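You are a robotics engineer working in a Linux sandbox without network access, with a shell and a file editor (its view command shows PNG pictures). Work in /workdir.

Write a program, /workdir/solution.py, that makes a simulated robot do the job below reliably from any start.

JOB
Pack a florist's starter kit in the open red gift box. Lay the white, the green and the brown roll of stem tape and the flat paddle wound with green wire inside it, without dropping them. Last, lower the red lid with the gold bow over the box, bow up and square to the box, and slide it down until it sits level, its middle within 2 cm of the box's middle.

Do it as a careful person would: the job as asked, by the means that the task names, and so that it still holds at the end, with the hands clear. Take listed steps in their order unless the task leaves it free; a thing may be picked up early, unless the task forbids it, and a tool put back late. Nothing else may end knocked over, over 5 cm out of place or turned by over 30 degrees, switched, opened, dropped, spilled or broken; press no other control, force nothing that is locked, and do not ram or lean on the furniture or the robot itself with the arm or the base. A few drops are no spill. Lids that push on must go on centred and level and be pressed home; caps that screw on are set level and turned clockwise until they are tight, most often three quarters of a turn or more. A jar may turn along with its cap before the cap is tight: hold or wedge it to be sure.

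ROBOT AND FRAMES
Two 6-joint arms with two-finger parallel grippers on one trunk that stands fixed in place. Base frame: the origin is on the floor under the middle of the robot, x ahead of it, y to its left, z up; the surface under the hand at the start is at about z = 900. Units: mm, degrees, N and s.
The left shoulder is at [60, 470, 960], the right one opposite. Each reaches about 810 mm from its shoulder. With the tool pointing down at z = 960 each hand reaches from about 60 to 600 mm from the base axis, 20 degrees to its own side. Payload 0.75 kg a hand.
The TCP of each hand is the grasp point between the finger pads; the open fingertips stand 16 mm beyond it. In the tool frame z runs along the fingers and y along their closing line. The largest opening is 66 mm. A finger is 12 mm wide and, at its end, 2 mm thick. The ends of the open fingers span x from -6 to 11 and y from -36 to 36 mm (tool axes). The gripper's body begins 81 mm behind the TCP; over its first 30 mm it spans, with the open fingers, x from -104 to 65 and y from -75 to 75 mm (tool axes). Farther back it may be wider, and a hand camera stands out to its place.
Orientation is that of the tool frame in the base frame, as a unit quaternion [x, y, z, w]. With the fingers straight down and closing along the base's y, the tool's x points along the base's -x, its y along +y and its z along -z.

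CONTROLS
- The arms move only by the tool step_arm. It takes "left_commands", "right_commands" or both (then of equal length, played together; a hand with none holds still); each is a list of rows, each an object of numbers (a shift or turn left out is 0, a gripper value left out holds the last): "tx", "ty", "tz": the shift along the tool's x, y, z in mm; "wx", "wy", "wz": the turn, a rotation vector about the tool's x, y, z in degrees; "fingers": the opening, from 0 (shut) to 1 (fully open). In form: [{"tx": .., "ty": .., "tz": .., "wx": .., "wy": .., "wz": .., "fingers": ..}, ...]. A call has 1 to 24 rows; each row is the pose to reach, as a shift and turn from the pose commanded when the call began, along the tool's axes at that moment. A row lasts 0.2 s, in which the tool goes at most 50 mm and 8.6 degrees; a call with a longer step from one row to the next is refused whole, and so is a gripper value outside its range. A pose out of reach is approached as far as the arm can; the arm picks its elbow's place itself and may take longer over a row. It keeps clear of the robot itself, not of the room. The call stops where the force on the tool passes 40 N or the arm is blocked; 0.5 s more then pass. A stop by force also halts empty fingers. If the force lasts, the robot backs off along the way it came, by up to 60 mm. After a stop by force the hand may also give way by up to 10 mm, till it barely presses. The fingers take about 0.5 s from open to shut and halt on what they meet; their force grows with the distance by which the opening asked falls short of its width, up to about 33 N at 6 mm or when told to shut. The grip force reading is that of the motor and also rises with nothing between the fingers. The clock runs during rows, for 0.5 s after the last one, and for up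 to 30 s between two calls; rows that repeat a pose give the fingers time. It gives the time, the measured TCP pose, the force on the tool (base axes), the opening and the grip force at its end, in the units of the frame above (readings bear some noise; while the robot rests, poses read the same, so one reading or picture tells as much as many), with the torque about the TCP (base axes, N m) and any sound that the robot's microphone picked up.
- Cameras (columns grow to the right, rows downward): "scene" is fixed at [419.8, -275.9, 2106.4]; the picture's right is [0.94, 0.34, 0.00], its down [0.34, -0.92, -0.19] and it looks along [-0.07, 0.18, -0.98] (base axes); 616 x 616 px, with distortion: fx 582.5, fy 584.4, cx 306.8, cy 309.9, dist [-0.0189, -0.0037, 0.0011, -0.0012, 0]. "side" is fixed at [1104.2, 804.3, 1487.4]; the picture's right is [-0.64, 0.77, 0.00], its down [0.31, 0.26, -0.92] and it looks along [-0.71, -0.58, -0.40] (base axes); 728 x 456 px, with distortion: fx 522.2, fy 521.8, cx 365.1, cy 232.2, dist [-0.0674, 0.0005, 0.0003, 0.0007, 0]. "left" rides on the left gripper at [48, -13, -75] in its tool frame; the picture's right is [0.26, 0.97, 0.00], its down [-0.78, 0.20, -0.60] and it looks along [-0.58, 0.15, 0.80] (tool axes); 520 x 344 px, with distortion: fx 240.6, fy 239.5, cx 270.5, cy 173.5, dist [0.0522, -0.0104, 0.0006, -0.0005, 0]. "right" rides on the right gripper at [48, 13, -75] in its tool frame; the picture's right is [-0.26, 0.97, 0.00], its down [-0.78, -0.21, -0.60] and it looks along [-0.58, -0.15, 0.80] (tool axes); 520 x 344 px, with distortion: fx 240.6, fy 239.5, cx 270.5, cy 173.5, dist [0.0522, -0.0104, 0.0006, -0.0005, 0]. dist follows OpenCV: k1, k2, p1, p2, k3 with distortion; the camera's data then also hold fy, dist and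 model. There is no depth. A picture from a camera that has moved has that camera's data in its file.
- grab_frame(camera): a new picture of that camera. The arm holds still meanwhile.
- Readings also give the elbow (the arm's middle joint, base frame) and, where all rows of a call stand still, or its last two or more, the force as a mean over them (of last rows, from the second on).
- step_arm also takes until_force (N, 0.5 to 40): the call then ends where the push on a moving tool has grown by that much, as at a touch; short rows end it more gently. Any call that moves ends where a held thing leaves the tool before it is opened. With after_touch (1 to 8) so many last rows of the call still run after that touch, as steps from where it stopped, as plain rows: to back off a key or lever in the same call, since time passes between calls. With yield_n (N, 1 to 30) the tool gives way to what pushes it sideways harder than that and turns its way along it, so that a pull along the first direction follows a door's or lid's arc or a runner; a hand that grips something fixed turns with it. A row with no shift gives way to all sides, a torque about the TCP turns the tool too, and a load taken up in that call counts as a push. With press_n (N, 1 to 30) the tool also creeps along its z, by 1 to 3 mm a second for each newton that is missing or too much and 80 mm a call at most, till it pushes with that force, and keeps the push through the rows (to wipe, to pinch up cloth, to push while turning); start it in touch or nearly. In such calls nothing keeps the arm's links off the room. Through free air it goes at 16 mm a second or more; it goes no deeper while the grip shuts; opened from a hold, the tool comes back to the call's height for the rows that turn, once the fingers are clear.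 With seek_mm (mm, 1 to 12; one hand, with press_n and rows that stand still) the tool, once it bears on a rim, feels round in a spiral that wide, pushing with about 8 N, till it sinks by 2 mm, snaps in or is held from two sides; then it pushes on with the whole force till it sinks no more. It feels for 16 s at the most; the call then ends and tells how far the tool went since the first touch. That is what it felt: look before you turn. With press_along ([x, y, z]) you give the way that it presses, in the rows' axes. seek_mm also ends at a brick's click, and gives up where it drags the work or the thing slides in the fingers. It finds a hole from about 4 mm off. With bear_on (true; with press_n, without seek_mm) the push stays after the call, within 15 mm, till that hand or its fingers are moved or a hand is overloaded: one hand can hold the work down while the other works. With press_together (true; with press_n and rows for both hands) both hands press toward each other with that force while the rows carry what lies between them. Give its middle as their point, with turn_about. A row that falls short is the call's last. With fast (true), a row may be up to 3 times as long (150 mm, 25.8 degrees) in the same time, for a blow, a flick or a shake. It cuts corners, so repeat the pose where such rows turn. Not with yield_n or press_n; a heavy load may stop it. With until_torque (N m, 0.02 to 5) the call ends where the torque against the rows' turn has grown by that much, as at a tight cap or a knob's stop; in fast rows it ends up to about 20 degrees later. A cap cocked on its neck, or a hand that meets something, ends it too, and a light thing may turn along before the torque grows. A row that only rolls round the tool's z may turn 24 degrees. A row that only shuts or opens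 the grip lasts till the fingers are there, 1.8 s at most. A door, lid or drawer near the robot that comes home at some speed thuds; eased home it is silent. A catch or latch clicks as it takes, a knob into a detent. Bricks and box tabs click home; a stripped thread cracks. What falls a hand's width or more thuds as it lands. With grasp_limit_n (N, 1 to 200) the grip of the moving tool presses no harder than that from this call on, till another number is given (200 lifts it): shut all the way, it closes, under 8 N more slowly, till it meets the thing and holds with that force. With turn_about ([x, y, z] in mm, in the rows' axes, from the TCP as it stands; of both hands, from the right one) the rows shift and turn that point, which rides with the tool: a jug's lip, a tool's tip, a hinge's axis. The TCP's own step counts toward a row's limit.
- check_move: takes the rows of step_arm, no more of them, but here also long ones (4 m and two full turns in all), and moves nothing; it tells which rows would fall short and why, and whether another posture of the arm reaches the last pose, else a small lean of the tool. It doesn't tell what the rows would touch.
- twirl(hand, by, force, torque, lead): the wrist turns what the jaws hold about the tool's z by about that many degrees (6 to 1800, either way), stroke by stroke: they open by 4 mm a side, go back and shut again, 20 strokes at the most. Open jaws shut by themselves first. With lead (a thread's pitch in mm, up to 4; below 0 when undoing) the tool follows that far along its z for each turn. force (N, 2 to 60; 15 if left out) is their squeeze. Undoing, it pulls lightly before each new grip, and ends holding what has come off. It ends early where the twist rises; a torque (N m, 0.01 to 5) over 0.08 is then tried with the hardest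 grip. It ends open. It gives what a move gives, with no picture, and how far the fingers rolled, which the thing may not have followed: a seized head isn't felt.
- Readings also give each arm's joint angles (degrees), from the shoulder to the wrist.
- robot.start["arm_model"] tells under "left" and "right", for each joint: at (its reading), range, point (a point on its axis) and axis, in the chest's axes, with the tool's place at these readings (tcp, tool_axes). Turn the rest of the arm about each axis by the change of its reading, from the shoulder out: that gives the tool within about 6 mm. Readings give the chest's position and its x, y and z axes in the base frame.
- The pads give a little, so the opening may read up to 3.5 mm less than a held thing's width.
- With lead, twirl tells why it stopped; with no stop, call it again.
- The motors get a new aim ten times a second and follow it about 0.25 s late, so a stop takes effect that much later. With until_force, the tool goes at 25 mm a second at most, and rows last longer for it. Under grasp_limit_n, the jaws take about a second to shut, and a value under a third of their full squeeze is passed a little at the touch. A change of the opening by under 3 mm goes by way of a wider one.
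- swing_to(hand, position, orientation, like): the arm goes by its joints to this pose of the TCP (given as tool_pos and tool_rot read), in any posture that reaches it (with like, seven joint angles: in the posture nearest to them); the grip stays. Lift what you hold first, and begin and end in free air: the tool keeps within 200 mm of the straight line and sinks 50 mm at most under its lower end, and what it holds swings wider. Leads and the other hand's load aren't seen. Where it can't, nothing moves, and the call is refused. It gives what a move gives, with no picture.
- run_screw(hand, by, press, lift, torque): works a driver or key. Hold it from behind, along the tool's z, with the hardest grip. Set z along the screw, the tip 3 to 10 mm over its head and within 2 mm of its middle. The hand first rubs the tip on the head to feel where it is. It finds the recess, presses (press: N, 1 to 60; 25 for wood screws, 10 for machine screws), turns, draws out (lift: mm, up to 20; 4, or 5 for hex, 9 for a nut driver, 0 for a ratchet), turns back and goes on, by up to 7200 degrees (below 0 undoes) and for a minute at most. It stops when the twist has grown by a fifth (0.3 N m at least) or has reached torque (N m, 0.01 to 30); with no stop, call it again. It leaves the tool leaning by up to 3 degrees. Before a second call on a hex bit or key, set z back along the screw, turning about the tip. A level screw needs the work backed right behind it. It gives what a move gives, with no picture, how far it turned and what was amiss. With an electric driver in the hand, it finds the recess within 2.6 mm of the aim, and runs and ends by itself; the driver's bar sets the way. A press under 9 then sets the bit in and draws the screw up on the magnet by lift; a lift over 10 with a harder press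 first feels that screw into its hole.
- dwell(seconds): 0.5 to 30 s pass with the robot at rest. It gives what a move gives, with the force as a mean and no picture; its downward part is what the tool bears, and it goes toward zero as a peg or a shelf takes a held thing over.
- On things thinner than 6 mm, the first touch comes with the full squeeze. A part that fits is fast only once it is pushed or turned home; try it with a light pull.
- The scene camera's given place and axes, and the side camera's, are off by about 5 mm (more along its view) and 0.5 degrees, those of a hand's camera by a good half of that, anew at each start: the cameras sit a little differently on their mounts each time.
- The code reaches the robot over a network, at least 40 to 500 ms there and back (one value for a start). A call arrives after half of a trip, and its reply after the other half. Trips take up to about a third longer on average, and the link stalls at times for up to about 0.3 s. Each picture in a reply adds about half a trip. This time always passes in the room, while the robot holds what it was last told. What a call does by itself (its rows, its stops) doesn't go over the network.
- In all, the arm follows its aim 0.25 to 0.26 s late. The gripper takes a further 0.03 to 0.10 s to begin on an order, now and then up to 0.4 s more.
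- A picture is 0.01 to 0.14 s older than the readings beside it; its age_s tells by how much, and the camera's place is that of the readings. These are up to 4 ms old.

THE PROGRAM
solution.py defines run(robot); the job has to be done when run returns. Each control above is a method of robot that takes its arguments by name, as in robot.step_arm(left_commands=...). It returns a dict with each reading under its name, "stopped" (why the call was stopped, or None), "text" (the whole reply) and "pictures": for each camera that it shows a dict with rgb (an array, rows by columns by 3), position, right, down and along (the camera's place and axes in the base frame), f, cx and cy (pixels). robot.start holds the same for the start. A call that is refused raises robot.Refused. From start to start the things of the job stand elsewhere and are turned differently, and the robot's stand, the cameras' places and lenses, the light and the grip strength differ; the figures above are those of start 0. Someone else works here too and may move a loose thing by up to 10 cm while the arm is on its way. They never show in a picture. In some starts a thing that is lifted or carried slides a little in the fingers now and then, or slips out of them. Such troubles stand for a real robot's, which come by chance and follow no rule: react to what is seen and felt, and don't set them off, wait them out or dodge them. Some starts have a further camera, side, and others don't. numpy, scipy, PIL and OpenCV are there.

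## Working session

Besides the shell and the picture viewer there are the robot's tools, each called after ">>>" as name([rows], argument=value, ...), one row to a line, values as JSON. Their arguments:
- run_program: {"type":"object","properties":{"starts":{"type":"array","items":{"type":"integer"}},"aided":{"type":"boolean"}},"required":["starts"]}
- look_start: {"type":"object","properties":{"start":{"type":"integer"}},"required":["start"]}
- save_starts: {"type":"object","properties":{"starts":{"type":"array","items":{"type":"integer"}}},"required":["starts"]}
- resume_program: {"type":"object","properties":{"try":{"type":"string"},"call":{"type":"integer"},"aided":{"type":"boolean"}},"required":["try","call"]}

Start 0 reads:
time_s: 0.0
left_tool_pos: [251.5, 659.5, 1152.6]
left_tool_rot: [-0.001, 1.0, -0.01, -0.011]
left_force: [-0.5, -0.2, -0.1]
left_ft_torque: [0.04, 0.0, 0.01]
left_gripper_width: 65.9
left_finger_force: 0.1
left_joint angles: [-44.7, -13.4, 0.0, 86.7, 0.0, 108.5, -44.7]
left_elbow: [51.9, 464.0, 1266.3]
right_tool_pos: [276.5, -88.2, 1158.1]
right_tool_rot: [-0.001, 1.0, -0.005, -0.003]
right_force: [-0.2, 0.4, 0.2]
right_ft_torque: [-0.03, 0.05, 0.02]
right_gripper_width: 66.1
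right_finger_force: 0.1
right_joint angles: [60.4, 25.6, 0.0, 33.7, 0.0, 121.4, 60.3]
right_elbow: [150.6, -311.3, 1203.7]
chest position: [-0.1, 0.0, 960.1]
chest axes: [[1.0, 0.0, 0.0], [0.0, 1.0, 0.0], [0.0, 0.0, 1.0]]
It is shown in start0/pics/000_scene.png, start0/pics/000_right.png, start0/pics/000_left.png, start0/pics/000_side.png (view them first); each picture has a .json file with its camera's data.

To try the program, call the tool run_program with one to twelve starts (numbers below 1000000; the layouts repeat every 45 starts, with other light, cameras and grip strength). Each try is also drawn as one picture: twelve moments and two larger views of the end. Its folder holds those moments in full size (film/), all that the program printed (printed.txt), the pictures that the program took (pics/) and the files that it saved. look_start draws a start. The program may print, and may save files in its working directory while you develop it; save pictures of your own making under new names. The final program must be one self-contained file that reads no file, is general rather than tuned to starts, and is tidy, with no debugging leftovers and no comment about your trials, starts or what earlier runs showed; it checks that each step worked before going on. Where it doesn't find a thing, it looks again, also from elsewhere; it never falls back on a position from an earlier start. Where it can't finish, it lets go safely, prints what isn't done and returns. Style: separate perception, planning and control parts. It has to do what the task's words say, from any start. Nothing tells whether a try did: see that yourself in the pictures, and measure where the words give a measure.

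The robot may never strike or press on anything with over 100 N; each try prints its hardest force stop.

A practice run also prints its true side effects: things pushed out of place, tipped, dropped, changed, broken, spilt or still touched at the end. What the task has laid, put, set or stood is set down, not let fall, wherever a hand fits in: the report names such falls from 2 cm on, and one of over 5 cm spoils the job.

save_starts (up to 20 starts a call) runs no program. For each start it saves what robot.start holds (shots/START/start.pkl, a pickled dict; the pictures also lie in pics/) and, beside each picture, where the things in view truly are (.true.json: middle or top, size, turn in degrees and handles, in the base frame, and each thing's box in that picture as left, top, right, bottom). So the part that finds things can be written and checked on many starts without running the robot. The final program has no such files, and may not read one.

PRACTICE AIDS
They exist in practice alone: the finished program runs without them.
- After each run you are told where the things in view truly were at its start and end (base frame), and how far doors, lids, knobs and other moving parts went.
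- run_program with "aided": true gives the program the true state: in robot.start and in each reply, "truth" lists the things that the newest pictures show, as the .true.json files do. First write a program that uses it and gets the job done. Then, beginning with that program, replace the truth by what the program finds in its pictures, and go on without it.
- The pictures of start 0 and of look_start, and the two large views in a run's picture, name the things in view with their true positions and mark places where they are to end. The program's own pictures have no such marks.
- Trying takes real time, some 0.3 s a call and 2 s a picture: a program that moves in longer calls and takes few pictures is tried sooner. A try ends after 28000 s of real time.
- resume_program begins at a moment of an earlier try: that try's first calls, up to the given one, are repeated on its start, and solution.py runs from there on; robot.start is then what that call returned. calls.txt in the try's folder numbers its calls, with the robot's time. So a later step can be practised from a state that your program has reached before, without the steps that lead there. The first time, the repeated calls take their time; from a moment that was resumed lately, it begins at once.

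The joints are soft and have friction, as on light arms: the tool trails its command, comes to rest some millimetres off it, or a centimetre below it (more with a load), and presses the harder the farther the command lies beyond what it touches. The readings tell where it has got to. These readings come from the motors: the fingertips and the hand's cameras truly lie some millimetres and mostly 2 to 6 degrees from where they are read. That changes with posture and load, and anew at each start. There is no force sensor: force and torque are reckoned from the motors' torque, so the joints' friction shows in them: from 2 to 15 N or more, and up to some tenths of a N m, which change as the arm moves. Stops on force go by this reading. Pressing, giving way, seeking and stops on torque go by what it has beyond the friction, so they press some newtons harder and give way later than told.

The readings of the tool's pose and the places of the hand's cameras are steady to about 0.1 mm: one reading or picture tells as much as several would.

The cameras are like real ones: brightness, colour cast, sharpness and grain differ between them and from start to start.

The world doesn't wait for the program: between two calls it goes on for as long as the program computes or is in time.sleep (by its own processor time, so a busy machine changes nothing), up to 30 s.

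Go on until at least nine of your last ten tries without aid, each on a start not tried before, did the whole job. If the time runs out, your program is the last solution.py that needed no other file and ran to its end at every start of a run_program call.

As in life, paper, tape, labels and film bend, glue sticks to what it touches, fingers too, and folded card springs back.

```bash
cd /workdir; ls -laR . | head -50; cat start0/pics/*.json; nproc; free -g; python3 -c "import cv2, scipy, numpy; print(cv2.__version__, scipy.__version__, numpy.__version__)"
```

```text
.:
total 16
drwxr-xr-x  4 agent agent 4096 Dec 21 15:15 .
drwxr-xr-x 22 root  root  4096 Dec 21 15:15 ..
drwxr-xr-x  2 agent agent 4096 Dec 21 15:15 pics
drwxr-xr-x  3 agent agent 4096 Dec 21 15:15 start0

./pics:
total 8
drwxr-xr-x 2 agent agent 4096 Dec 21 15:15 .
drwxr-xr-x 4 agent agent 4096 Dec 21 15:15 ..

./start0:
total 12
drwxr-xr-x 3 agent agent 4096 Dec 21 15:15 .
drwxr-xr-x 4 agent agent 4096 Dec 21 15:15 ..
drwxr-xr-x 2 agent agent 4096 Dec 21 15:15 pics

./start0/pics:
total 1316
drwxr-xr-x 2 agent agent   4096 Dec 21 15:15 .
drwxr-xr-x 3 agent agent   4096 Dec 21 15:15 ..
-rw-r--r-- 1 agent agent    275 Jan  1  1970 000_left.json
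-rw-r--r-- 1 agent agent 206778 Jan  1  1970 000_left.png
-rw-r--r-- 1 agent agent    275 Jan  1  1970 000_right.json
-rw-r--r-- 1 agent agent 234060 Jan  1  1970 000_right.png
-rw-r--r-- 1 agent agent    275 Jan  1  1970 000_scene.json
-rw-r--r-- 1 agent agent 453214 Jan  1  1970 000_scene.png
-rw-r--r-- 1 agent agent    274 Jan  1  1970 000_side.json
-rw-r--r-- 1 agent agent 419756 Jan  1  1970 000_side.png
{"position": [204.9, 649.1, 1228.2], "right": [-0.2562, 0.9665, -0.0139], "down": [0.7876, 0.217, 0.5766], "along": [0.5604, 0.1369, -0.8168], "f": 240.6, "cx": 270.5, "cy": 173.5, "fy": 239.5, "dist": [0.0522, -0.0104, 0.0006, -0.0005, 0], "model": "radial", "age_s": 0.043}{"position": [229.3, -74.2, 1233.5], "right": [0.2556, 0.9667, -0.011], "down": [0.7788, -0.1991, 0.5949], "along": [0.5729, -0.1607, -0.8038], "f": 240.6, "cx": 270.5, "cy": 173.5, "fy": 239.5, "dist": [0.0522, -0.0104, 0.0006, -0.0005, 0], "model": "radial", "age_s": 0.02}{"position": [419.8, -275.9, 2106.4], "right": [0.9394, 0.3427, 0.0], "down": [0.3363, -0.9216, -0.1937], "along": [-0.0664, 0.182, -0.9811], "f": 582.5, "cx": 306.8, "cy": 309.9, "fy": 584.4, "dist": [-0.0189, -0.0037, 0.0011, -0.0012, 0], "model": "radial", "age_s": 0.083}{"position": [1104.2, 804.3, 1487.4], "right": [-0.6353, 0.7723, 0.0], "down": [0.3115, 0.2562, -0.9151], "along": [-0.7067, -0.5813, -0.4033], "f": 522.2, "cx": 365.1, "cy": 232.2, "fy": 521.8, "dist": [-0.0674, 0.0005, 0.0003, 0.0007, 0], "model": "radial", "age_s": 0.12}2
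               total        used        free      shared  buff/cache   available
Mem:               3           0           3           0           0           3
Swap:              0           0           0
4.12.0 1.16.1 2.3.5
```

View /workdir/start0/pics/000_scene.png

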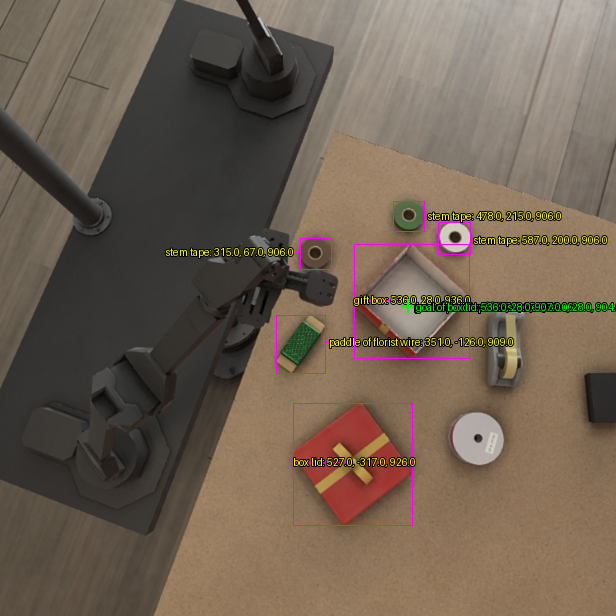

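View /workdir/start0/pics/000_right.png

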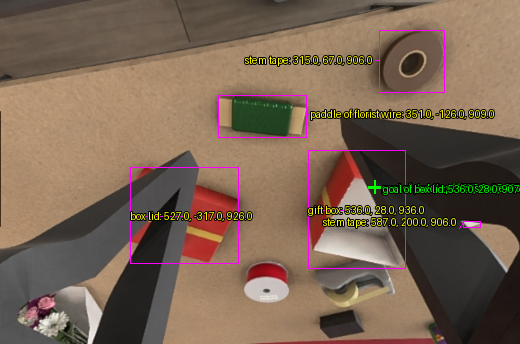

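View /workdir/start0/pics/000_left.png

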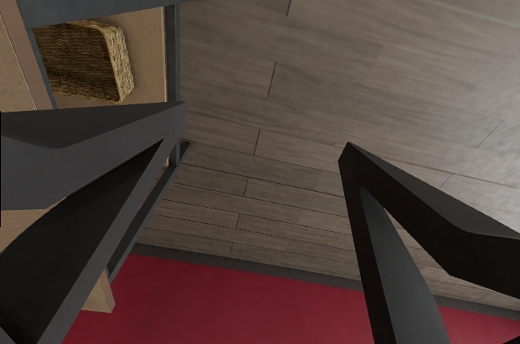

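View /workdir/start0/pics/000_side.png

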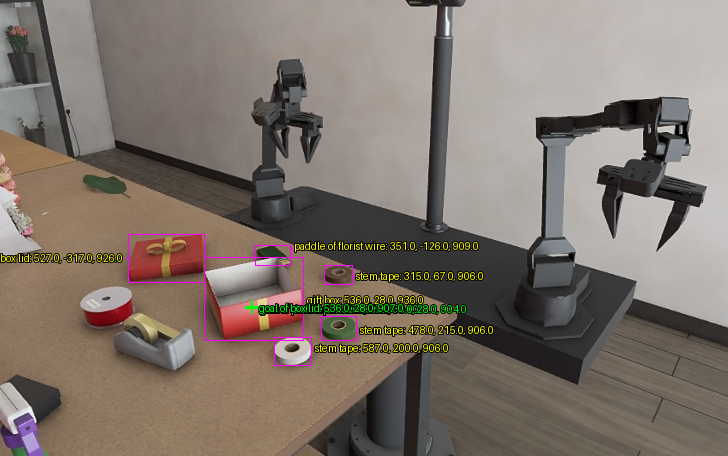

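>>> save_starts(starts=[0,1,2,3,4,5,6,7,8,9,10,11,12,13,14,15,16,17,18,19])

```text
shots/0: start.pkl, pics/000_scene.true.json, pics/000_right.true.json, pics/000_left.true.json, pics/000_side.true.json
shots/1: start.pkl, pics/000_scene.true.json, pics/000_right.true.json, pics/000_left.true.json, pics/000_side.true.json
shots/2: start.pkl, pics/000_scene.true.json, pics/000_right.true.json, pics/000_left.true.json, pics/000_side.true.json
shots/3: start.pkl, pics/000_scene.true.json, pics/000_right.true.json, pics/000_left.true.json, pics/000_side.true.json
shots/4: start.pkl, pics/000_scene.true.json, pics/000_right.true.json, pics/000_left.true.json, pics/000_side.true.json
shots/5: start.pkl, pics/000_scene.true.json, pics/000_right.true.json, pics/000_left.true.json, pics/000_side.true.json
shots/6: start.pkl, pics/000_scene.true.json, pics/000_right.true.json, pics/000_left.true.json, pics/000_side.true.json
shots/7: start.pkl, pics/000_scene.true.json, pics/000_right.true.json, pics/000_left.true.json, pics/000_side.true.json
shots/8: start.pkl, pics/000_scene.true.json, pics/000_right.true.json, pics/000_left.true.json, pics/000_side.true.json
shots/9: start.pkl, pics/000_scene.true.json, pics/000_right.true.json, pics/000_left.true.json, pics/000_side.true.json
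shots/10: start.pkl, pics/000_scene.true.json, pics/000_right.true.json, pics/000_left.true.json, pics/000_side.true.json
shots/11: start.pkl, pics/000_scene.true.json, pics/000_right.true.json, pics/000_left.true.json, pics/000_side.true.json
shots/12: start.pkl, pics/000_scene.true.json, pics/000_right.true.json, pics/000_left.true.json, pics/000_side.true.json
shots/13: start.pkl, pics/000_scene.true.json, pics/000_right.true.json, pics/000_left.true.json, pics/000_side.true.json
shots/14: start.pkl, pics/000_scene.true.json, pics/000_right.true.json, pics/000_left.true.json, pics/000_side.true.json
shots/15: start.pkl, pics/000_scene.true.json, pics/000_right.true.json, pics/000_left.true.json, pics/000_side.true.json
shots/16: start.pkl, pics/000_scene.true.json, pics/000_right.true.json, pics/000_left.true.json, pics/000_side.true.json
shots/17: start.pkl, pics/000_scene.true.json, pics/000_right.true.json, pics/000_left.true.json, pics/000_side.true.json
shots/18: start.pkl, pics/000_scene.true.json, pics/000_right.true.json, pics/000_left.true.json, pics/000_side.true.json
shots/19: start.pkl, pics/000_scene.true.json, pics/000_right.true.json, pics/000_left.true.json, pics/000_side.true.json
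```

```bash
cd /workdir; ls shots/0 shots/0/pics; for c in scene right left side; do cat shots/0/pics/000_$c.true.json; echo; done; python3 -c "
import pickle, numpy as np
d=pickle.load(open('shots/0/start.pkl','rb'))
for k,v in d.items():
    if k=='pictures':
        for c,p in v.items(): print(c,{kk:(vv if kk!='rgb' else vv.shape) for kk,vv in p.items()})
    else: print(k,repr(v))
"
```

```text
shots/0:
pics
start.pkl

shots/0/pics:
000_left.json
000_left.png
000_left.true.json
000_right.json
000_right.png
000_right.true.json
000_scene.json
000_scene.png
000_scene.true.json
000_side.json
000_side.png
000_side.true.json
{"time_s": 0.0, "things": [{"name": "stem tape", "centre": [587.0, 200.0, 906.0], "size": [66.0, 66.0, 13.0], "yaw": -23.0, "tilt": 0, "foot_top_z": [900.0, 913.0], "box": [438, 222, 470, 254]}, {"name": "gift box", "top": [536.0, 28.0, 904.0], "size": [154.0, 154.0], "yaw": 156.0}, {"name": "stem tape", "centre": [478.0, 215.0, 906.0], "size": [66.0, 66.0, 13.0], "yaw": 2.0, "tilt": 0, "foot_top_z": [900.0, 913.0], "box": [393, 201, 424, 231]}, {"name": "stem tape", "centre": [315.0, 67.0, 906.0], "size": [66.0, 66.0, 13.0], "yaw": 165.0, "tilt": 0, "foot_top_z": [900.0, 913.0], "box": [300, 238, 331, 269]}, {"name": "paddle of florist wire", "centre": [351.0, -126.0, 909.0], "size": [120.0, 50.0, 18.0], "yaw": -106.0, "tilt": 0, "foot_top_z": [900.0, 918.0], "box": [276, 315, 325, 373]}, {"name": "box lid", "centre": [527.0, -317.0, 926.0], "size": [169.0, 169.0, 52.0], "yaw": -34.0, "tilt": 0, "foot_top_z": [900.0, 952.0], "box": [293, 403, 412, 525]}, {"name": "gift box", "centre": [536.0, 28.0, 936.0], "size": [161.0, 161.0, 72.0], "yaw": 156.0, "tilt": 0, "foot_top_z": [900.0, 972.0], "box": [354, 244, 469, 358]}]}
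{"time_s": 0.0, "things": [{"name": "stem tape", "centre": [587.0, 200.0, 906.0], "size": [66.0, 66.0, 13.0], "yaw": -23.0, "tilt": 0, "foot_top_z": [900.0, 913.0], "box": [463, 221, 480, 227]}, {"name": "gift box", "top": [536.0, 28.0, 904.0], "size": [154.0, 154.0], "yaw": 156.0}, {"name": "stem tape", "centre": [478.0, 215.0, 906.0], "size": [66.0, 66.0, 13.0], "yaw": 2.0, "tilt": 0, "foot_top_z": [900.0, 913.0]}, {"name": "stem tape", "centre": [315.0, 67.0, 906.0], "size": [66.0, 66.0, 13.0], "yaw": 165.0, "tilt": 0, "foot_top_z": [900.0, 913.0], "box": [379, 30, 444, 92]}, {"name": "paddle of florist wire", "centre": [351.0, -126.0, 909.0], "size": [120.0, 50.0, 18.0], "yaw": -106.0, "tilt": 0, "foot_top_z": [900.0, 918.0], "box": [218, 95, 306, 137]}, {"name": "box lid", "centre": [527.0, -317.0, 926.0], "size": [169.0, 169.0, 52.0], "yaw": -34.0, "tilt": 0, "foot_top_z": [900.0, 952.0], "box": [130, 167, 238, 263]}, {"name": "gift box", "centre": [536.0, 28.0, 936.0], "size": [161.0, 161.0, 72.0], "yaw": 156.0, "tilt": 0, "foot_top_z": [900.0, 972.0], "box": [308, 150, 405, 268]}]}
{"time_s": 0.0, "things": [{"name": "stem tape", "centre": [587.0, 200.0, 906.0], "size": [66.0, 66.0, 13.0], "yaw": -23.0, "tilt": 0, "foot_top_z": [900.0, 913.0]}, {"name": "gift box", "top": [536.0, 28.0, 904.0], "size": [154.0, 154.0], "yaw": 156.0}, {"name": "stem tape", "centre": [478.0, 215.0, 906.0], "size": [66.0, 66.0, 13.0], "yaw": 2.0, "tilt": 0, "foot_top_z": [900.0, 913.0]}, {"name": "stem tape", "centre": [315.0, 67.0, 906.0], "size": [66.0, 66.0, 13.0], "yaw": 165.0, "tilt": 0, "foot_top_z": [900.0, 913.0]}, {"name": "paddle of florist wire", "centre": [351.0, -126.0, 909.0], "size": [120.0, 50.0, 18.0], "yaw": -106.0, "tilt": 0, "foot_top_z": [900.0, 918.0]}, {"name":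 "box lid", "centre": [527.0, -317.0, 926.0], "size": [169.0, 169.0, 52.0], "yaw": -34.0, "tilt": 0, "foot_top_z": [900.0, 952.0]}, {"name": "gift box", "centre": [536.0, 28.0, 936.0], "size": [161.0, 161.0, 72.0], "yaw": 156.0, "tilt": 0, "foot_top_z": [900.0, 972.0]}]}
{"time_s": 0.0, "things": [{"name": "stem tape", "centre": [587.0, 200.0, 906.0], "size": [66.0, 66.0, 13.0], "yaw": -23.0, "tilt": 0, "foot_top_z": [900.0, 913.0], "box": [274, 337, 311, 365]}, {"name": "gift box", "top": [536.0, 28.0, 904.0], "size": [154.0, 154.0], "yaw": 156.0}, {"name": "stem tape", "centre": [478.0, 215.0, 906.0], "size": [66.0, 66.0, 13.0], "yaw": 2.0, "tilt": 0, "foot_top_z": [900.0, 913.0], "box": [321, 316, 356, 340]}, {"name": "stem tape", "centre": [315.0, 67.0, 906.0], "size": [66.0, 66.0, 13.0], "yaw": 165.0, "tilt": 0, "foot_top_z": [900.0, 913.0], "box": [324, 265, 352, 284]}, {"name": "paddle of florist wire", "centre": [351.0, -126.0, 909.0], "size": [120.0, 50.0, 18.0], "yaw": -106.0, "tilt": 0, "foot_top_z": [900.0, 918.0], "box": [255, 245, 290, 265]}, {"name": "box lid", "centre": [527.0, -317.0, 926.0], "size": [169.0, 169.0, 52.0], "yaw": -34.0, "tilt": 0, "foot_top_z": [900.0, 952.0], "box": [128, 234, 204, 282]}, {"name": "gift box", "centre": [536.0, 28.0, 936.0], "size": [161.0, 161.0, 72.0], "yaw": 156.0, "tilt": 0, "foot_top_z": [900.0, 972.0], "box": [204, 257, 303, 340]}]}
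stopped None
text 'time_s: 0.0\nleft_tool_pos: [251.5, 659.5, 1152.6]\nleft_tool_rot: [-0.001, 1.0, -0.01, -0.011]\nleft_force: [-0.5, -0.2, -0.1]\nleft_ft_torque: [0.04, 0.0, 0.01]\nleft_gripper_width: 65.9\nleft_finger_force: 0.1\nleft_joint angles: [-44.7, -13.4, 0.0, 86.7, 0.0, 108.5, -44.7]\nleft_elbow: [51.9, 464.0, 1266.3]\nright_tool_pos: [276.5, -88.2, 1158.1]\nright_tool_rot: [-0.001, 1.0, -0.005, -0.003]\nright_force: [-0.2, 0.4, 0.2]\nright_ft_torque: [-0.03, 0.05, 0.02]\nright_gripper_width: 66.1\nright_finger_force: 0.1\nright_joint angles: [60.4, 25.6, 0.0, 33.7, 0.0, 121.4, 60.3]\nright_elbow: [150.6, -311.3, 1203.7]\nchest position: [-0.1, 0.0, 960.1]\nchest axes: [[1.0, 0.0, 0.0], [0.0, 1.0, 0.0], [0.0, 0.0, 1.0]]'
time_s 0.0
left_tool_pos [251.5, 659.5, 1152.6]
left_tool_rot [-0.001, 1.0, -0.01, -0.011]
left_force [-0.5, -0.2, -0.1]
left_ft_torque [0.04, 0.0, 0.01]
left_gripper_width 65.9
left_finger_force 0.1
left_joint angles [-44.7, -13.4, 0.0, 86.7, 0.0, 108.5, -44.7]
left_elbow [51.9, 464.0, 1266.3]
right_tool_pos [276.5, -88.2, 1158.1]
right_tool_rot [-0.001, 1.0, -0.005, -0.003]
right_force [-0.2, 0.4, 0.2]
right_ft_torque [-0.03, 0.05, 0.02]
right_gripper_width 66.1
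right_finger_force 0.1
right_joint angles [60.4, 25.6, 0.0, 33.7, 0.0, 121.4, 60.3]
right_elbow [150.6, -311.3, 1203.7]
chest position [-0.1, 0.0, 960.1]
chest axes [[1.0, 0.0, 0.0], [0.0, 1.0, 0.0], [0.0, 0.0, 1.0]]
scene {'position': array([ 419.8, -275.9, 2106.4]), 'right': array([0.9394, 0.3427, 0.    ]), 'down': array([ 0.3363, -0.9216, -0.1937]), 'along': array([-0.0664,  0.182 , -0.9811]), 'f': 582.5, 'cx': 306.8, 'cy': 309.9, 'fy': 584.4, 'dist': array([-0.0189, -0.0037,  0.0011, -0.0012,  0.    ]), 'model': 'radial', 'age_s': 0.083, 'rgb': (616, 616, 3)}
right {'position': array([ 229.3,  -74.2, 1233.5]), 'right': array([ 0.2556,  0.9667, -0.011 ]), 'down': array([ 0.7788, -0.1991,  0.5949]), 'along': array([ 0.5729, -0.1607, -0.8038]), 'f': 240.6, 'cx': 270.5, 'cy': 173.5, 'fy': 239.5, 'dist': array([ 0.0522, -0.0104,  0.0006, -0.0005,  0.    ]), 'model': 'radial', 'age_s': 0.02, 'rgb': (344, 520, 3)}
left {'position': array([ 204.9,  649.1, 1228.2]), 'right': array([-0.2562,  0.9665, -0.0139]), 'down': array([0.7876, 0.217 , 0.5766]), 'along': array([ 0.5604,  0.1369, -0.8168]), 'f': 240.6, 'cx': 270.5, 'cy': 173.5, 'fy': 239.5, 'dist': array([ 0.0522, -0.0104,  0.0006, -0.0005,  0.    ]), 'model': 'radial', 'age_s': 0.043, 'rgb': (344, 520, 3)}
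side {'position': array([1104.2,  804.3, 1487.4]), 'right': array([-0.6353,  0.7723,  0.    ]), 'down': array([ 0.3115,  0.2562, -0.9151]), 'along': array([-0.7067, -0.5813, -0.4033]), 'f': 522.2, 'cx': 365.1, 'cy': 232.2, 'fy': 521.8, 'dist': array([-0.0674,  0.0005,  0.0003,  0.0007,  0.    ]), 'model': 'radial', 'age_s': 0.12, 'rgb': (456, 728, 3)}
arm_model {'left': {'at': [-44.66, -13.45, 0.0, 86.69, -0.04, 108.46, -44.66], 'range': [[-175.0, 175.0], [-104.0, 70.0], [0.0, 0.0], [2.0, 178.0], [-175.0, 175.0], [-105.0, 126.0], [-175.0, 175.0]], 'point': [[60.0, 470.0, -48.1], [60.0, 470.0, 0.0], [60.0, 470.0, 0.0], [51.6, 461.7, 305.6], [187.8, 596.3, 363.3], [255.9, 663.6, 392.1], [253.6, 661.5, 287.4]], 'axis': [[0.0, 0.0, -1.0], [-0.7029, 0.7112, 0.0], [0.0, 0.0, 0.0], [-0.7029, 0.7112, 0.0], [-0.681, -0.6731, -0.2884], [-0.7031, 0.7111, 0.0007], [0.0216, 0.0203, 0.9996]], 'slides': [False, False, False, False, False, False, False], 'tcp': [251.6, 659.5, 192.5], 'tool_axes': [[-0.9998, -0.0009, 0.0208], [-0.0014, 0.9998, -0.0203], [-0.0208, -0.0203, -0.9996]]}, 'right': {'at': [60.43, 25.6, 0.0, 33.72, 0.01, 121.38, 60.33], 'range': [[-175.0, 175.0], [-104.0, 70.0], [0.0, 0.0], [2.0, 178.0], [-175.0, 175.0], [-105.0, 126.0], [-175.0, 175.0]], 'point': [[60.0, -470.0, -48.0], [60.0, -470.0, 0.0], [60.0, -470.0, 0.0], [150.5, -310.6, 244.8], [235.3, -161.0, 346.9], [277.8, -86.2, 397.9], [277.1, -87.2, 293.2]], 'axis': [[0.0, 0.0, 1.0], [-0.8698, 0.4934, 0.0], [0.0, 0.0, 0.0], [-0.8698, 0.4934, 0.0], [0.4243, 0.748, 0.5103], [-0.8698, 0.4934, 0.0001], [-0.006, -0.0104, -0.9999]], 'slides': [False, False, False, False, False, False, False], 'tcp': [276.6, -88.2, 198.2], 'tool_axes': [[-1.0, -0.0011, 0.0053], [-0.0012, 0.9999, -0.0104], [-0.0053, -0.0104, -0.9999]]}}
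```

>>> save_starts(starts=[20,21,22,23,24,25,26,27,28,29])

```text
shots/20: start.pkl, pics/000_scene.true.json, pics/000_right.true.json, pics/000_left.true.json, pics/000_side.true.json
shots/21: start.pkl, pics/000_scene.true.json, pics/000_right.true.json, pics/000_left.true.json, pics/000_side.true.json
shots/22: start.pkl, pics/000_scene.true.json, pics/000_right.true.json, pics/000_left.true.json, pics/000_side.true.json
shots/23: start.pkl, pics/000_scene.true.json, pics/000_right.true.json, pics/000_left.true.json, pics/000_side.true.json
shots/24: start.pkl, pics/000_scene.true.json, pics/000_right.true.json, pics/000_left.true.json, pics/000_side.true.json
shots/25: start.pkl, pics/000_scene.true.json, pics/000_right.true.json, pics/000_left.true.json, pics/000_side.true.json
shots/26: start.pkl, pics/000_scene.true.json, pics/000_right.true.json, pics/000_left.true.json, pics/000_side.true.json
shots/27: start.pkl, pics/000_scene.true.json, pics/000_right.true.json, pics/000_left.true.json, pics/000_side.true.json
shots/28: start.pkl, pics/000_scene.true.json, pics/000_right.true.json, pics/000_left.true.json, pics/000_side.true.json
shots/29: start.pkl, pics/000_scene.true.json, pics/000_right.true.json, pics/000_left.true.json, pics/000_side.true.json
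```

```bash
cd /workdir; mkdir -p dev; cat > dev/list.py <<'E'
import json,pickle,sys,numpy as np,glob,os
for s in sorted(int(x) for x in os.listdir('shots')):
    d=pickle.load(open(f'shots/{s}/start.pkl','rb'))
    t=json.load(open(f'shots/{s}/pics/000_scene.true.json'))['things']
    print(s, 'L',d['left_tool_pos'],'R',d['right_tool_pos'],'scene',d['pictures']['scene']['position'],d['pictures']['scene']['f'], list(d['pictures']), d['chest position'])
    for x in t:
        if 'centre' in x: print('    ',x['name'][:12].ljust(12),x['centre'],x['size'],x['yaw'],x['foot_top_z'], '' if 'box' in x else 'NOBOX')
E
python3 dev/list.py
```

```text
0 L [251.5, 659.5, 1152.6] R [276.5, -88.2, 1158.1] scene [ 419.8 -275.9 2106.4] 582.5 ['scene', 'right', 'left', 'side'] [-0.1, 0.0, 960.1]
     stem tape    [587.0, 200.0, 906.0] [66.0, 66.0, 13.0] -23.0 [900.0, 913.0] 
     stem tape    [478.0, 215.0, 906.0] [66.0, 66.0, 13.0] 2.0 [900.0, 913.0] 
     stem tape    [315.0, 67.0, 906.0] [66.0, 66.0, 13.0] 165.0 [900.0, 913.0] 
     paddle of fl [351.0, -126.0, 909.0] [120.0, 50.0, 18.0] -106.0 [900.0, 918.0] 
     box lid      [527.0, -317.0, 926.0] [169.0, 169.0, 52.0] -34.0 [900.0, 952.0] 
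     gift box     [536.0, 28.0, 936.0] [161.0, 161.0, 72.0] 156.0 [900.0, 972.0] 
1 L [282.4, 214.2, 1159.2] R [300.3, -470.3, 1158.6] scene [ 729.6 -134.  1967.6] 469.7 ['scene', 'right', 'left', 'side'] [-0.0, -0.1, 960.0]
     stem tape    [499.0, 326.0, 906.0] [66.0, 66.0, 13.0] -126.0 [900.0, 913.0] 
     stem tape    [372.0, 395.0, 906.0] [66.0, 66.0, 13.0] -158.0 [900.0, 913.0] 
     stem tape    [343.0, 185.0, 906.0] [66.0, 66.0, 13.0] -154.0 [900.0, 913.0] 
     paddle of fl [319.0, -61.0, 909.0] [120.0, 50.0, 18.0] 35.0 [900.0, 918.0] 
     box lid      [567.0, -188.0, 926.0] [169.0, 169.0, 52.0] -21.0 [900.0, 952.0] 
     gift box     [561.0, 67.0, 936.0] [161.0, 161.0, 72.0] 17.0 [900.0, 972.0] 
2 L [298.0, 192.2, 1180.2] R [271.9, -101.5, 1158.1] scene [ 549.4  -56.  1962. ] 534.7 ['scene', 'right', 'left', 'side'] [-0.0, 0.0, 960.1]
     stem tape    [495.0, 262.0, 906.0] [66.0, 66.0, 13.0] 158.0 [900.0, 913.0] 
     stem tape    [369.0, 290.0, 906.0] [66.0, 66.0, 13.0] -93.0 [900.0, 913.0] 
     stem tape    [358.0, 100.0, 906.0] [66.0, 66.0, 13.0] 38.0 [900.0, 913.0] 
     paddle of fl [373.0, -60.0, 909.0] [120.0, 50.0, 18.0] 86.0 [900.0, 918.0] 
     box lid      [541.0, -221.0, 926.0] [169.0, 169.0, 52.0] -178.0 [900.0, 952.0] 
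     gift box     [538.0, -7.0, 936.0] [161.0, 161.0, 72.0] 106.0 [900.0, 972.0] 
3 L [300.4, 470.1, 1158.4] R [300.2, -188.6, 1158.9] scene [ 319.2  191.3 2084.3] 808.0 ['scene', 'right', 'left', 'side'] [-0.1, 0.0, 959.8]
     stem tape    [457.0, 183.0, 906.0] [66.0, 66.0, 13.0] -70.0 [900.0, 913.0] 
     stem tape    [323.0, 75.0, 906.0] [66.0, 66.0, 13.0] -18.0 [900.0, 913.0] 
     stem tape    [325.0, -41.0, 906.0] [66.0, 66.0, 13.0] -38.0 [900.0, 913.0] 
     paddle of fl [312.0, -192.0, 909.0] [120.0, 50.0, 18.0] 104.0 [900.0, 918.0] 
     box lid      [502.0, -361.0, 926.0] [169.0, 169.0, 52.0] -87.0 [900.0, 952.0] 
     gift box     [481.0, -58.0, 936.0] [161.0, 161.0, 72.0] 4.0 [900.0, 972.0] 
4 L [260.7, 649.3, 1149.1] R [260.4, -127.2, 1158.2] scene [ 444.7 -127.4 2106.6] 632.0 ['scene', 'right', 'left', 'side'] [-0.2, 0.0, 959.8]
     stem tape    [577.0, 186.0, 906.0] [66.0, 66.0, 13.0] 143.0 [900.0, 913.0] 
     stem tape    [431.0, 239.0, 906.0] [66.0, 66.0, 13.0] -140.0 [900.0, 913.0] 
     stem tape    [310.0, 32.0, 906.0] [66.0, 66.0, 13.0] 73.0 [900.0, 913.0] 
     paddle of fl [315.0, -186.0, 909.0] [120.0, 50.0, 18.0] 48.0 [900.0, 918.0] 
     box lid      [489.0, -298.0, 926.0] [169.0, 169.0, 52.0] -82.0 [900.0, 952.0] 
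     gift box     [525.0, -15.0, 936.0] [161.0, 161.0, 72.0] -100.0 [900.0, 972.0] 
5 L [284.4, 211.7, 1159.0] R [300.6, -469.9, 1158.6] scene [ 586.1  -85.1 1989.6] 482.9 ['scene', 'right', 'left', 'side'] [-0.0, -0.0, 960.0]
     stem tape    [468.0, 334.0, 906.0] [66.0, 66.0, 13.0] -172.0 [900.0, 913.0] 
     stem tape    [314.0, 248.0, 906.0] [66.0, 66.0, 13.0] 85.0 [900.0, 913.0] 
     stem tape    [327.0, 145.0, 906.0] [66.0, 66.0, 13.0] -21.0 [900.0, 913.0] 
     paddle of fl [309.0, -56.0, 909.0] [120.0, 50.0, 18.0] -75.0 [900.0, 918.0] 
     box lid      [583.0, -187.0, 926.0] [169.0, 169.0, 52.0] -96.0 [900.0, 952.0] 
     gift box     [550.0, 117.0, 936.0] [161.0, 161.0, 72.0] 69.0 [900.0, 972.0] 
6 L [300.7, 469.8, 1158.2] R [288.5, -206.3, 1159.3] scene [ 613.1  109.1 2053.7] 511.3 ['scene', 'right', 'left', 'side'] [0.1, -0.0, 959.9]
     stem tape    [500.0, 112.0, 906.0] [66.0, 66.0, 13.0] 91.0 [900.0, 913.0] 
     stem tape    [323.0, 121.0, 906.0] [66.0, 66.0, 13.0] -53.0 [900.0, 913.0] 
     stem tape    [302.0, 6.0, 906.0] [66.0, 66.0, 13.0] 31.0 [900.0, 913.0] 
     paddle of fl [345.0, -299.0, 909.0] [120.0, 50.0, 18.0] -43.0 [900.0, 918.0] 
     box lid      [529.0, -301.0, 926.0] [169.0, 169.0, 52.0] 15.0 [900.0, 952.0] 
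     gift box     [539.0, -44.0, 936.0] [161.0, 161.0, 72.0] -174.0 [900.0, 972.0] 
7 L [200.3, 699.4, 1151.0] R [300.6, -470.3, 1158.5] scene [ 317.6  305.9 2150.1] 743.0 ['scene', 'right', 'left', 'side'] [0.0, 0.0, 960.0]
     stem tape    [636.0, 297.0, 906.0] [66.0, 66.0, 13.0] 17.0 [900.0, 913.0] 
     stem tape    [499.0, 384.0, 906.0] [66.0, 66.0, 13.0] -72.0 [900.0, 913.0] 
     stem tape    [401.0, 237.0, 906.0] [66.0, 66.0, 13.0] -173.0 [900.0, 913.0] 
     paddle of fl [344.0, -22.0, 909.0] [120.0, 50.0, 18.0] -32.0 [900.0, 918.0] 
     box lid      [568.0, -110.0, 926.0] [169.0, 169.0, 52.0] -173.0 [900.0, 952.0] 
     gift box     [553.0, 120.0, 936.0] [161.0, 161.0, 72.0] -90.0 [900.0, 972.0] 
8 L [300.4, 469.8, 1157.7] R [297.2, -192.7, 1159.0] scene [ 677.6   34.6 2028.6] 545.7 ['scene', 'right', 'left', 'side'] [0.1, -0.2, 960.2]
     stem tape    [605.0, 123.0, 906.0] [66.0, 66.0, 13.0] 153.0 [900.0, 913.0] 
     stem tape    [342.0, 164.0, 906.0] [66.0, 66.0, 13.0] 4.0 [900.0, 913.0] 
     stem tape    [317.0, -124.0, 906.0] [66.0, 66.0, 13.0] 4.0 [900.0, 913.0] 
     paddle of fl [335.0, -274.0, 909.0] [120.0, 50.0, 18.0] 100.0 [900.0, 918.0] 
     box lid      [529.0, -330.0, 926.0] [169.0, 169.0, 52.0] -91.0 [900.0, 952.0] 
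     gift box     [450.0, -96.0, 936.0] [161.0, 161.0, 72.0] -90.0 [900.0, 972.0] 
9 L [220.1, 687.3, 1173.9] R [281.4, -74.8, 1158.1] scene [ 477.5  280.6 2104.3] 805.5 ['scene', 'right', 'left', 'side'] [0.1, 0.0, 960.0]
     stem tape    [529.0, 304.0, 906.0] [66.0, 66.0, 13.0] 119.0 [900.0, 913.0] 
     stem tape    [393.0, 255.0, 906.0] [66.0, 66.0, 13.0] 7.0 [900.0, 913.0] 
     stem tape    [307.0, 120.0, 906.0] [66.0, 66.0, 13.0] 6.0 [900.0, 913.0] 
     paddle of fl [313.0, -69.0, 909.0] [120.0, 50.0, 18.0] 71.0 [900.0, 918.0] 
     box lid      [506.0, -159.0, 926.0] [169.0, 169.0, 52.0] 68.0 [900.0, 952.0] 
     gift box     [547.0, 83.0, 936.0] [161.0, 161.0, 72.0] -79.0 [900.0, 972.0] 
10 L [309.6, 173.2, 1158.1] R [300.4, -470.3, 1158.0] scene [ 564.3 -200.4 1972.3] 519.3 ['scene', 'right', 'left', 'side'] [-0.0, 0.1, 960.0]
     stem tape    [567.0, 257.0, 906.0] [66.0, 66.0, 13.0] -41.0 [900.0, 913.0] 
     stem tape    [453.0, 265.0, 906.0] [66.0, 66.0, 13.0] -99.0 [900.0, 913.0] 
     stem tape    [358.0, 73.0, 906.0] [66.0, 66.0, 13.0] 141.0 [900.0, 913.0] 
     paddle of fl [365.0, -68.0, 909.0] [120.0, 50.0, 18.0] 103.0 [900.0, 918.0] 
     box lid      [490.0, -260.0, 926.0] [169.0, 169.0, 52.0] -67.0 [900.0, 952.0] 
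     gift box     [590.0, 75.0, 936.0] [161.0, 161.0, 72.0] -80.0 [900.0, 972.0] 
11 L [268.6, 110.8, 1158.0] R [272.0, -100.5, 1158.6] scene [ 648.9   79.4 1961. ] 556.1 ['scene', 'right', 'left', 'side'] [0.1, 0.0, 960.0]
     stem tape    [461.0, 246.0, 906.0] [66.0, 66.0, 13.0] -140.0 [900.0, 913.0] 
     stem tape    [340.0, 170.0, 906.0] [66.0, 66.0, 13.0] -53.0 [900.0, 913.0] 
     stem tape    [307.0, 3.0, 906.0] [66.0, 66.0, 13.0] 171.0 [900.0, 913.0] 
     paddle of fl [376.0, -198.0, 909.0] [120.0, 50.0, 18.0] -136.0 [900.0, 918.0] 
     box lid      [509.0, -372.0, 926.0] [169.0, 169.0, 52.0] -173.0 [900.0, 952.0] 
     gift box     [553.0, 39.0, 936.0] [161.0, 161.0, 72.0] -108.0 [900.0, 972.0] 
12 L [257.4, 134.9, 1180.1] R [254.2, -140.1, 1159.0] scene [ 443.8 -274.9 1968.6] 531.4 ['scene', 'right', 'left', 'side'] [0.0, 0.2, 959.8]
     stem tape    [327.0, 157.0, 906.0] [66.0, 66.0, 13.0] 96.0 [900.0, 913.0] 
     stem tape    [331.0, 260.0, 906.0] [66.0, 66.0, 13.0] 88.0 [900.0, 913.0] 
     stem tape    [310.0, 35.0, 906.0] [66.0, 66.0, 13.0] 72.0 [900.0, 913.0] 
     paddle of fl [306.0, -124.0, 909.0] [120.0, 50.0, 18.0] 83.0 [900.0, 918.0] 
     box lid      [511.0, -258.0, 926.0] [169.0, 169.0, 52.0] -107.0 [900.0, 952.0] 
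     gift box     [510.0, -33.0, 936.0] [161.0, 161.0, 72.0] 87.0 [900.0, 972.0] 
13 L [300.1, 470.2, 1158.0] R [304.1, -182.3, 1158.9] scene [ 368.1 -316.7 2047.7] 672.8 ['scene', 'right', 'left', 'side'] [-0.1, -0.0, 959.9]
     stem tape    [574.0, 82.0, 906.0] [66.0, 66.0, 13.0] -68.0 [900.0, 913.0] 
     stem tape    [463.0, 77.0, 906.0] [66.0, 66.0, 13.0] 51.0 [900.0, 913.0] 
     stem tape    [307.0, -23.0, 906.0] [66.0, 66.0, 13.0] 112.0 [900.0, 913.0] 
     paddle of fl [341.0, -305.0, 909.0] [120.0, 50.0, 18.0] -85.0 [900.0, 918.0] 
     box lid      [516.0, -358.0, 926.0] [169.0, 169.0, 52.0] 79.0 [900.0, 952.0] 
     gift box     [471.0, -75.0, 936.0] [161.0, 161.0, 72.0] 99.0 [900.0, 972.0] 
14 L [309.0, 173.2, 1158.6] R [266.7, -114.9, 1158.5] scene [ 663.2 -134.5 1892.6] 624.0 ['scene', 'right', 'left', 'side'] [0.1, -0.0, 959.8]
     stem tape    [595.0, 161.0, 906.0] [66.0, 66.0, 13.0] 9.0 [900.0, 913.0] 
     stem tape    [407.0, 254.0, 906.0] [66.0, 66.0, 13.0] 123.0 [900.0, 913.0] 
     stem tape    [320.0, 35.0, 906.0] [66.0, 66.0, 13.0] 19.0 [900.0, 913.0] 
     paddle of fl [312.0, -82.0, 909.0] [120.0, 50.0, 18.0] -10.0 [900.0, 918.0] 
     box lid      [471.0, -233.0, 926.0] [169.0, 169.0, 52.0] 10.0 [900.0, 952.0] 
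     gift box     [496.0, 13.0, 936.0] [161.0, 161.0, 72.0] -180.0 [900.0, 972.0] 
15 L [300.5, 470.2, 1177.7] R [255.5, -138.2, 1179.9] scene [ 418.2 -106.9 2099.3] 647.8 ['scene', 'right', 'left', 'side'] [-0.0, -0.1, 959.9]
     stem tape    [532.0, 183.0, 906.0] [66.0, 66.0, 13.0] 120.0 [900.0, 913.0] 
     stem tape    [403.0, 25.0, 906.0] [66.0, 66.0, 13.0] -149.0 [900.0, 913.0] 
     stem tape    [372.0, -75.0, 906.0] [66.0, 66.0, 13.0] -3.0 [900.0, 913.0] 
     paddle of fl [350.0, -239.0, 909.0] [120.0, 50.0, 18.0] 5.0 [900.0, 918.0] 
     box lid      [540.0, -378.0, 926.0] [169.0, 169.0, 52.0] -9.0 [900.0, 952.0] 
     gift box     [567.0, -80.0, 936.0] [161.0, 161.0, 72.0] -160.0 [900.0, 972.0] 
16 L [272.6, 100.0, 1158.5] R [273.5, -97.6, 1158.5] scene [ 546.1 -277.  1951.5] 535.1 ['scene', 'right', 'left', 'side'] [-0.1, -0.1, 960.1]
     stem tape    [451.0, 156.0, 906.0] [66.0, 66.0, 13.0] 20.0 [900.0, 913.0] 
     stem tape    [353.0, 247.0, 906.0] [66.0, 66.0, 13.0] -110.0 [900.0, 913.0] 
     stem tape    [312.0, -33.0, 906.0] [66.0, 66.0, 13.0] 65.0 [900.0, 913.0] 
     paddle of fl [323.0, -191.0, 909.0] [120.0, 50.0, 18.0] 109.0 [900.0, 918.0] 
     box lid      [516.0, -258.0, 926.0] [169.0, 169.0, 52.0] 157.0 [900.0, 952.0] 
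     gift box     [463.0, -2.0, 936.0] [161.0, 161.0, 72.0] -101.0 [900.0, 972.0] 
17 L [272.3, 99.5, 1158.0] R [276.9, -87.1, 1158.0] scene [ 478.3  -37.9 1995.7] 676.4 ['scene', 'right', 'left', 'side'] [0.1, -0.0, 960.1]
     stem tape    [562.0, 201.0, 906.0] [66.0, 66.0, 13.0] -87.0 [900.0, 913.0] 
     stem tape    [311.0, 239.0, 906.0] [66.0, 66.0, 13.0] -156.0 [900.0, 913.0] 
     stem tape    [310.0, 52.0, 906.0] [66.0, 66.0, 13.0] -77.0 [900.0, 913.0] 
     paddle of fl [319.0, -153.0, 909.0] [120.0, 50.0, 18.0] 75.0 [900.0, 918.0] 
     box lid      [504.0, -279.0, 926.0] [169.0, 169.0, 52.0] 16.0 [900.0, 952.0] 
     gift box     [510.0, -4.0, 936.0] [161.0, 161.0, 72.0] 170.0 [900.0, 972.0] 
18 L [314.2, 277.2, 1159.3] R [300.6, -470.2, 1158.4] scene [ 751.3  133.2 1994. ] 518.8 ['scene', 'right', 'left', 'side'] [0.1, -0.0, 960.0]
     stem tape    [715.0, 318.0, 906.0] [66.0, 66.0, 13.0] 24.0 [900.0, 913.0] 
     stem tape    [449.0, 397.0, 906.0] [66.0, 66.0, 13.0] 115.0 [900.0, 913.0] 
     stem tape    [399.0, 229.0, 906.0] [66.0, 66.0, 13.0] -72.0 [900.0, 913.0] 
     paddle of fl [418.0, 14.0, 909.0] [120.0, 50.0, 18.0] 41.0 [900.0, 918.0] 
     box lid      [681.0, -89.0, 926.0] [169.0, 169.0, 52.0] 89.0 [900.0, 952.0] 
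     gift box     [595.0, 120.0, 936.0] [161.0, 161.0, 72.0] -90.0 [900.0, 972.0] 
19 L [210.5, 693.9, 1153.1] R [300.5, -470.3, 1158.4] scene [ 506.3  113.3 2135.9] 651.3 ['scene', 'right', 'left', 'side'] [0.0, -0.0, 959.9]
     stem tape    [580.0, 280.0, 906.0] [66.0, 66.0, 13.0] -4.0 [900.0, 913.0] 
     stem tape    [442.0, 391.0, 906.0] [66.0, 66.0, 13.0] -16.0 [900.0, 913.0] 
     stem tape    [320.0, 117.0, 906.0] [66.0, 66.0, 13.0] -38.0 [900.0, 913.0] 
     paddle of fl [308.0, -27.0, 909.0] [120.0, 50.0, 18.0] 154.0 [900.0, 918.0] 
     box lid      [532.0, -187.0, 926.0] [169.0, 169.0, 52.0] 44.0 [900.0, 952.0] 
     gift box     [568.0, 116.0, 936.0] [161.0, 161.0, 72.0] 175.0 [900.0, 972.0] 
20 L [263.9, 121.8, 1159.2] R [262.5, -122.7, 1158.9] scene [ 645.   135.8 1867.5] 665.5 ['scene', 'right', 'left', 'side'] [0.1, -0.1, 960.1]
     stem tape    [569.0, 163.0, 906.0] [66.0, 66.0, 13.0] 3.0 [900.0, 913.0] 
     stem tape    [352.0, 267.0, 906.0] [66.0, 66.0, 13.0] 115.0 [900.0, 913.0] 
     stem tape    [356.0, 84.0, 906.0] [66.0, 66.0, 13.0] 176.0 [900.0, 913.0] 
     paddle of fl [314.0, -79.0, 909.0] [120.0, 50.0, 18.0] 170.0 [900.0, 918.0] 
     box lid      [433.0, -215.0, 926.0] [169.0, 169.0, 52.0] -179.0 [900.0, 952.0] 
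     gift box     [501.0, -14.0, 936.0] [161.0, 161.0, 72.0] 85.0 [900.0, 972.0] 
21 L [289.7, 203.9, 1159.2] R [300.0, -470.1, 1158.0] scene [ 378.4  252.9 1950.4] 617.3 ['scene', 'right', 'left', 'side'] [-0.0, -0.1, 960.0]
     stem tape    [469.0, 257.0, 906.0] [66.0, 66.0, 13.0] -106.0 [900.0, 913.0] 
     stem tape    [307.0, 305.0, 906.0] [66.0, 66.0, 13.0] -149.0 [900.0, 913.0] 
     stem tape    [357.0, 86.0, 906.0] [66.0, 66.0, 13.0] -55.0 [900.0, 913.0] 
     paddle of fl [359.0, -87.0, 909.0] [120.0, 50.0, 18.0] -178.0 [900.0, 918.0] 
     box lid      [413.0, -265.0, 926.0] [169.0, 169.0, 52.0] 33.0 [900.0, 952.0] 
     gift box     [504.0, 62.0, 936.0] [161.0, 161.0, 72.0] 176.0 [900.0, 972.0] 
22 L [195.0, 703.3, 1152.7] R [300.6, -470.2, 1158.5] scene [ 301.5  -30.6 2156.6] 700.6 ['scene', 'right', 'left', 'side'] [-0.1, 0.0, 960.0]
     stem tape    [603.0, 306.0, 906.0] [66.0, 66.0, 13.0] 118.0 [900.0, 913.0] 
     stem tape    [478.0, 319.0, 906.0] [66.0, 66.0, 13.0] 31.0 [900.0, 913.0] 
     stem tape    [335.0, 227.0, 906.0] [66.0, 66.0, 13.0] 60.0 [900.0, 913.0] 
     paddle of fl [305.0, 36.0, 909.0] [120.0, 50.0, 18.0] 166.0 [900.0, 918.0] 
     box lid      [460.0, -153.0, 926.0] [169.0, 169.0, 52.0] 163.0 [900.0, 952.0] 
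     gift box     [599.0, 163.0, 936.0] [161.0, 161.0, 72.0] 4.0 [900.0, 972.0] 
23 L [275.2, 224.0, 1159.2] R [300.4, -470.4, 1158.2] scene [ 373.9 -278.2 2016.2] 650.6 ['scene', 'right', 'left', 'side'] [-0.0, 0.0, 960.0]
     stem tape    [702.0, 286.0, 906.0] [66.0, 66.0, 13.0] -89.0 [900.0, 913.0] 
     stem tape    [314.0, 321.0, 906.0] [66.0, 66.0, 13.0] -74.0 [900.0, 913.0] 
     stem tape    [420.0, 203.0, 906.0] [66.0, 66.0, 13.0] -122.0 [900.0, 913.0] 
     paddle of fl [346.0, -21.0, 909.0] [120.0, 50.0, 18.0] 155.0 [900.0, 918.0] 
     box lid      [569.0, -214.0, 926.0] [169.0, 169.0, 52.0] 166.0 [900.0, 952.0] 
     gift box     [570.0, 152.0, 936.0] [161.0, 161.0, 72.0] 178.0 [900.0, 972.0] 
24 L [301.4, 188.0, 1158.8] R [300.3, -469.9, 1158.4] scene [ 778.1   86.3 1958.3] 670.2 ['scene', 'right', 'left', 'side'] [0.0, -0.1, 960.2]
     stem tape    [655.0, 306.0, 906.0] [66.0, 66.0, 13.0] -134.0 [900.0, 913.0] 
     stem tape    [538.0, 264.0, 906.0] [66.0, 66.0, 13.0] 28.0 [900.0, 913.0] 
     stem tape    [327.0, 182.0, 906.0] [66.0, 66.0, 13.0] 135.0 [900.0, 913.0] 
     paddle of fl [406.0, 25.0, 909.0] [120.0, 50.0, 18.0] -151.0 [900.0, 918.0] 
     box lid      [424.0, -147.0, 926.0] [169.0, 169.0, 52.0] -102.0 [900.0, 952.0] 
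     gift box     [572.0, 107.0, 936.0] [161.0, 161.0, 72.0] -85.0 [900.0, 972.0] 
25 L [290.7, 202.6, 1159.7] R [300.5, -470.2, 1158.6] scene [ 471.9 -318.2 1979.3] 596.4 ['scene', 'right', 'left', 'side'] [-0.1, 0.0, 960.1]
     stem tape    [454.0, 277.0, 906.0] [66.0, 66.0, 13.0] -98.0 [900.0, 913.0] 
     stem tape    [303.0, 342.0, 906.0] [66.0, 66.0, 13.0] 170.0 [900.0, 913.0] 
     stem tape    [302.0, 225.0, 906.0] [66.0, 66.0, 13.0] 36.0 [900.0, 913.0] 
     paddle of fl [303.0, 7.0, 909.0] [120.0, 50.0, 18.0] 57.0 [900.0, 918.0] 
     box lid      [484.0, -201.0, 926.0] [169.0, 169.0, 52.0] -163.0 [900.0, 952.0] 
     gift box     [554.0, 96.0, 936.0] [161.0, 161.0, 72.0] 37.0 [900.0, 972.0] 
26 L [262.7, 124.2, 1159.4] R [270.6, -104.9, 1157.8] scene [ 375.6 -186.1 1963.7] 546.3 ['scene', 'right', 'left', 'side'] [0.1, -0.1, 959.8]
     stem tape    [466.0, 165.0, 906.0] [66.0, 66.0, 13.0] 7.0 [900.0, 913.0] 
     stem tape    [325.0, 215.0, 906.0] [66.0, 66.0, 13.0] -165.0 [900.0, 913.0] 
     stem tape    [311.0, -9.0, 906.0] [66.0, 66.0, 13.0] 95.0 [900.0, 913.0] 
     paddle of fl [309.0, -198.0, 909.0] [120.0, 50.0, 18.0] 100.0 [900.0, 918.0] 
     box lid      [510.0, -227.0, 926.0] [169.0, 169.0, 52.0] 169.0 [900.0, 952.0] 
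     gift box     [488.0, 2.0, 936.0] [161.0, 161.0, 72.0] -80.0 [900.0, 972.0] 
27 L [303.6, 288.1, 1159.3] R [300.4, -470.2, 1158.3] scene [ 152.4  -35.7 1996.9] 612.7 ['scene', 'right', 'left', 'side'] [0.0, -0.1, 960.0]
     stem tape    [662.0, 292.0, 906.0] [66.0, 66.0, 13.0] 175.0 [900.0, 913.0] 
     stem tape    [472.0, 374.0, 906.0] [66.0, 66.0, 13.0] 166.0 [900.0, 913.0] 
     stem tape    [350.0, 214.0, 906.0] [66.0, 66.0, 13.0] -59.0 [900.0, 913.0] 
     paddle of fl [339.0, -35.0, 909.0] [120.0, 50.0, 18.0] -21.0 [900.0, 918.0] 
     box lid      [595.0, -154.0, 926.0] [169.0, 169.0, 52.0] 108.0 [900.0, 952.0] 
     gift box     [579.0, 138.0, 936.0] [161.0, 161.0, 72.0] -101.0 [900.0, 972.0] 
28 L [227.6, 681.2, 1153.7] R [280.1, -76.6, 1157.4] scene [ 514.5  129.4 2097.3] 581.7 ['scene', 'right', 'left', 'side'] [-0.0, 0.1, 960.1]
     stem tape    [577.0, 280.0, 906.0] [66.0, 66.0, 13.0] 26.0 [900.0, 913.0] 
     stem tape    [336.0, 309.0, 906.0] [66.0, 66.0, 13.0] -18.0 [900.0, 913.0] 
     stem tape    [301.0, 99.0, 906.0] [66.0, 66.0, 13.0] 1.0 [900.0, 913.0] 
     paddle of fl [313.0, -27.0, 909.0] [120.0, 50.0, 18.0] -73.0 [900.0, 918.0] 
     box lid      [399.0, -244.0, 926.0] [169.0, 169.0, 52.0] -162.0 [900.0, 952.0] 
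     gift box     [495.0, 35.0, 936.0] [161.0, 161.0, 72.0] -98.0 [900.0, 972.0] 
29 L [253.5, 657.0, 1150.4] R [263.3, -121.9, 1158.4] scene [ 760.5  267.2 2047.1] 486.4 ['scene', 'right', 'left', 'side'] [0.1, -0.0, 960.0]
     stem tape    [611.0, 200.0, 906.0] [66.0, 66.0, 13.0] -47.0 [900.0, 913.0] 
     stem tape    [429.0, 230.0, 906.0] [66.0, 66.0, 13.0] 3.0 [900.0, 913.0] 
     stem tape    [335.0, 34.0, 906.0] [66.0, 66.0, 13.0] -153.0 [900.0, 913.0] 
     paddle of fl [362.0, -174.0, 909.0] [120.0, 50.0, 18.0] 96.0 [900.0, 918.0] 
     box lid      [569.0, -209.0, 926.0] [169.0, 169.0, 52.0] -2.0 [900.0, 952.0] 
     gift box     [498.0, -1.0, 936.0] [161.0, 161.0, 72.0] -176.0 [900.0, 972.0] 
```

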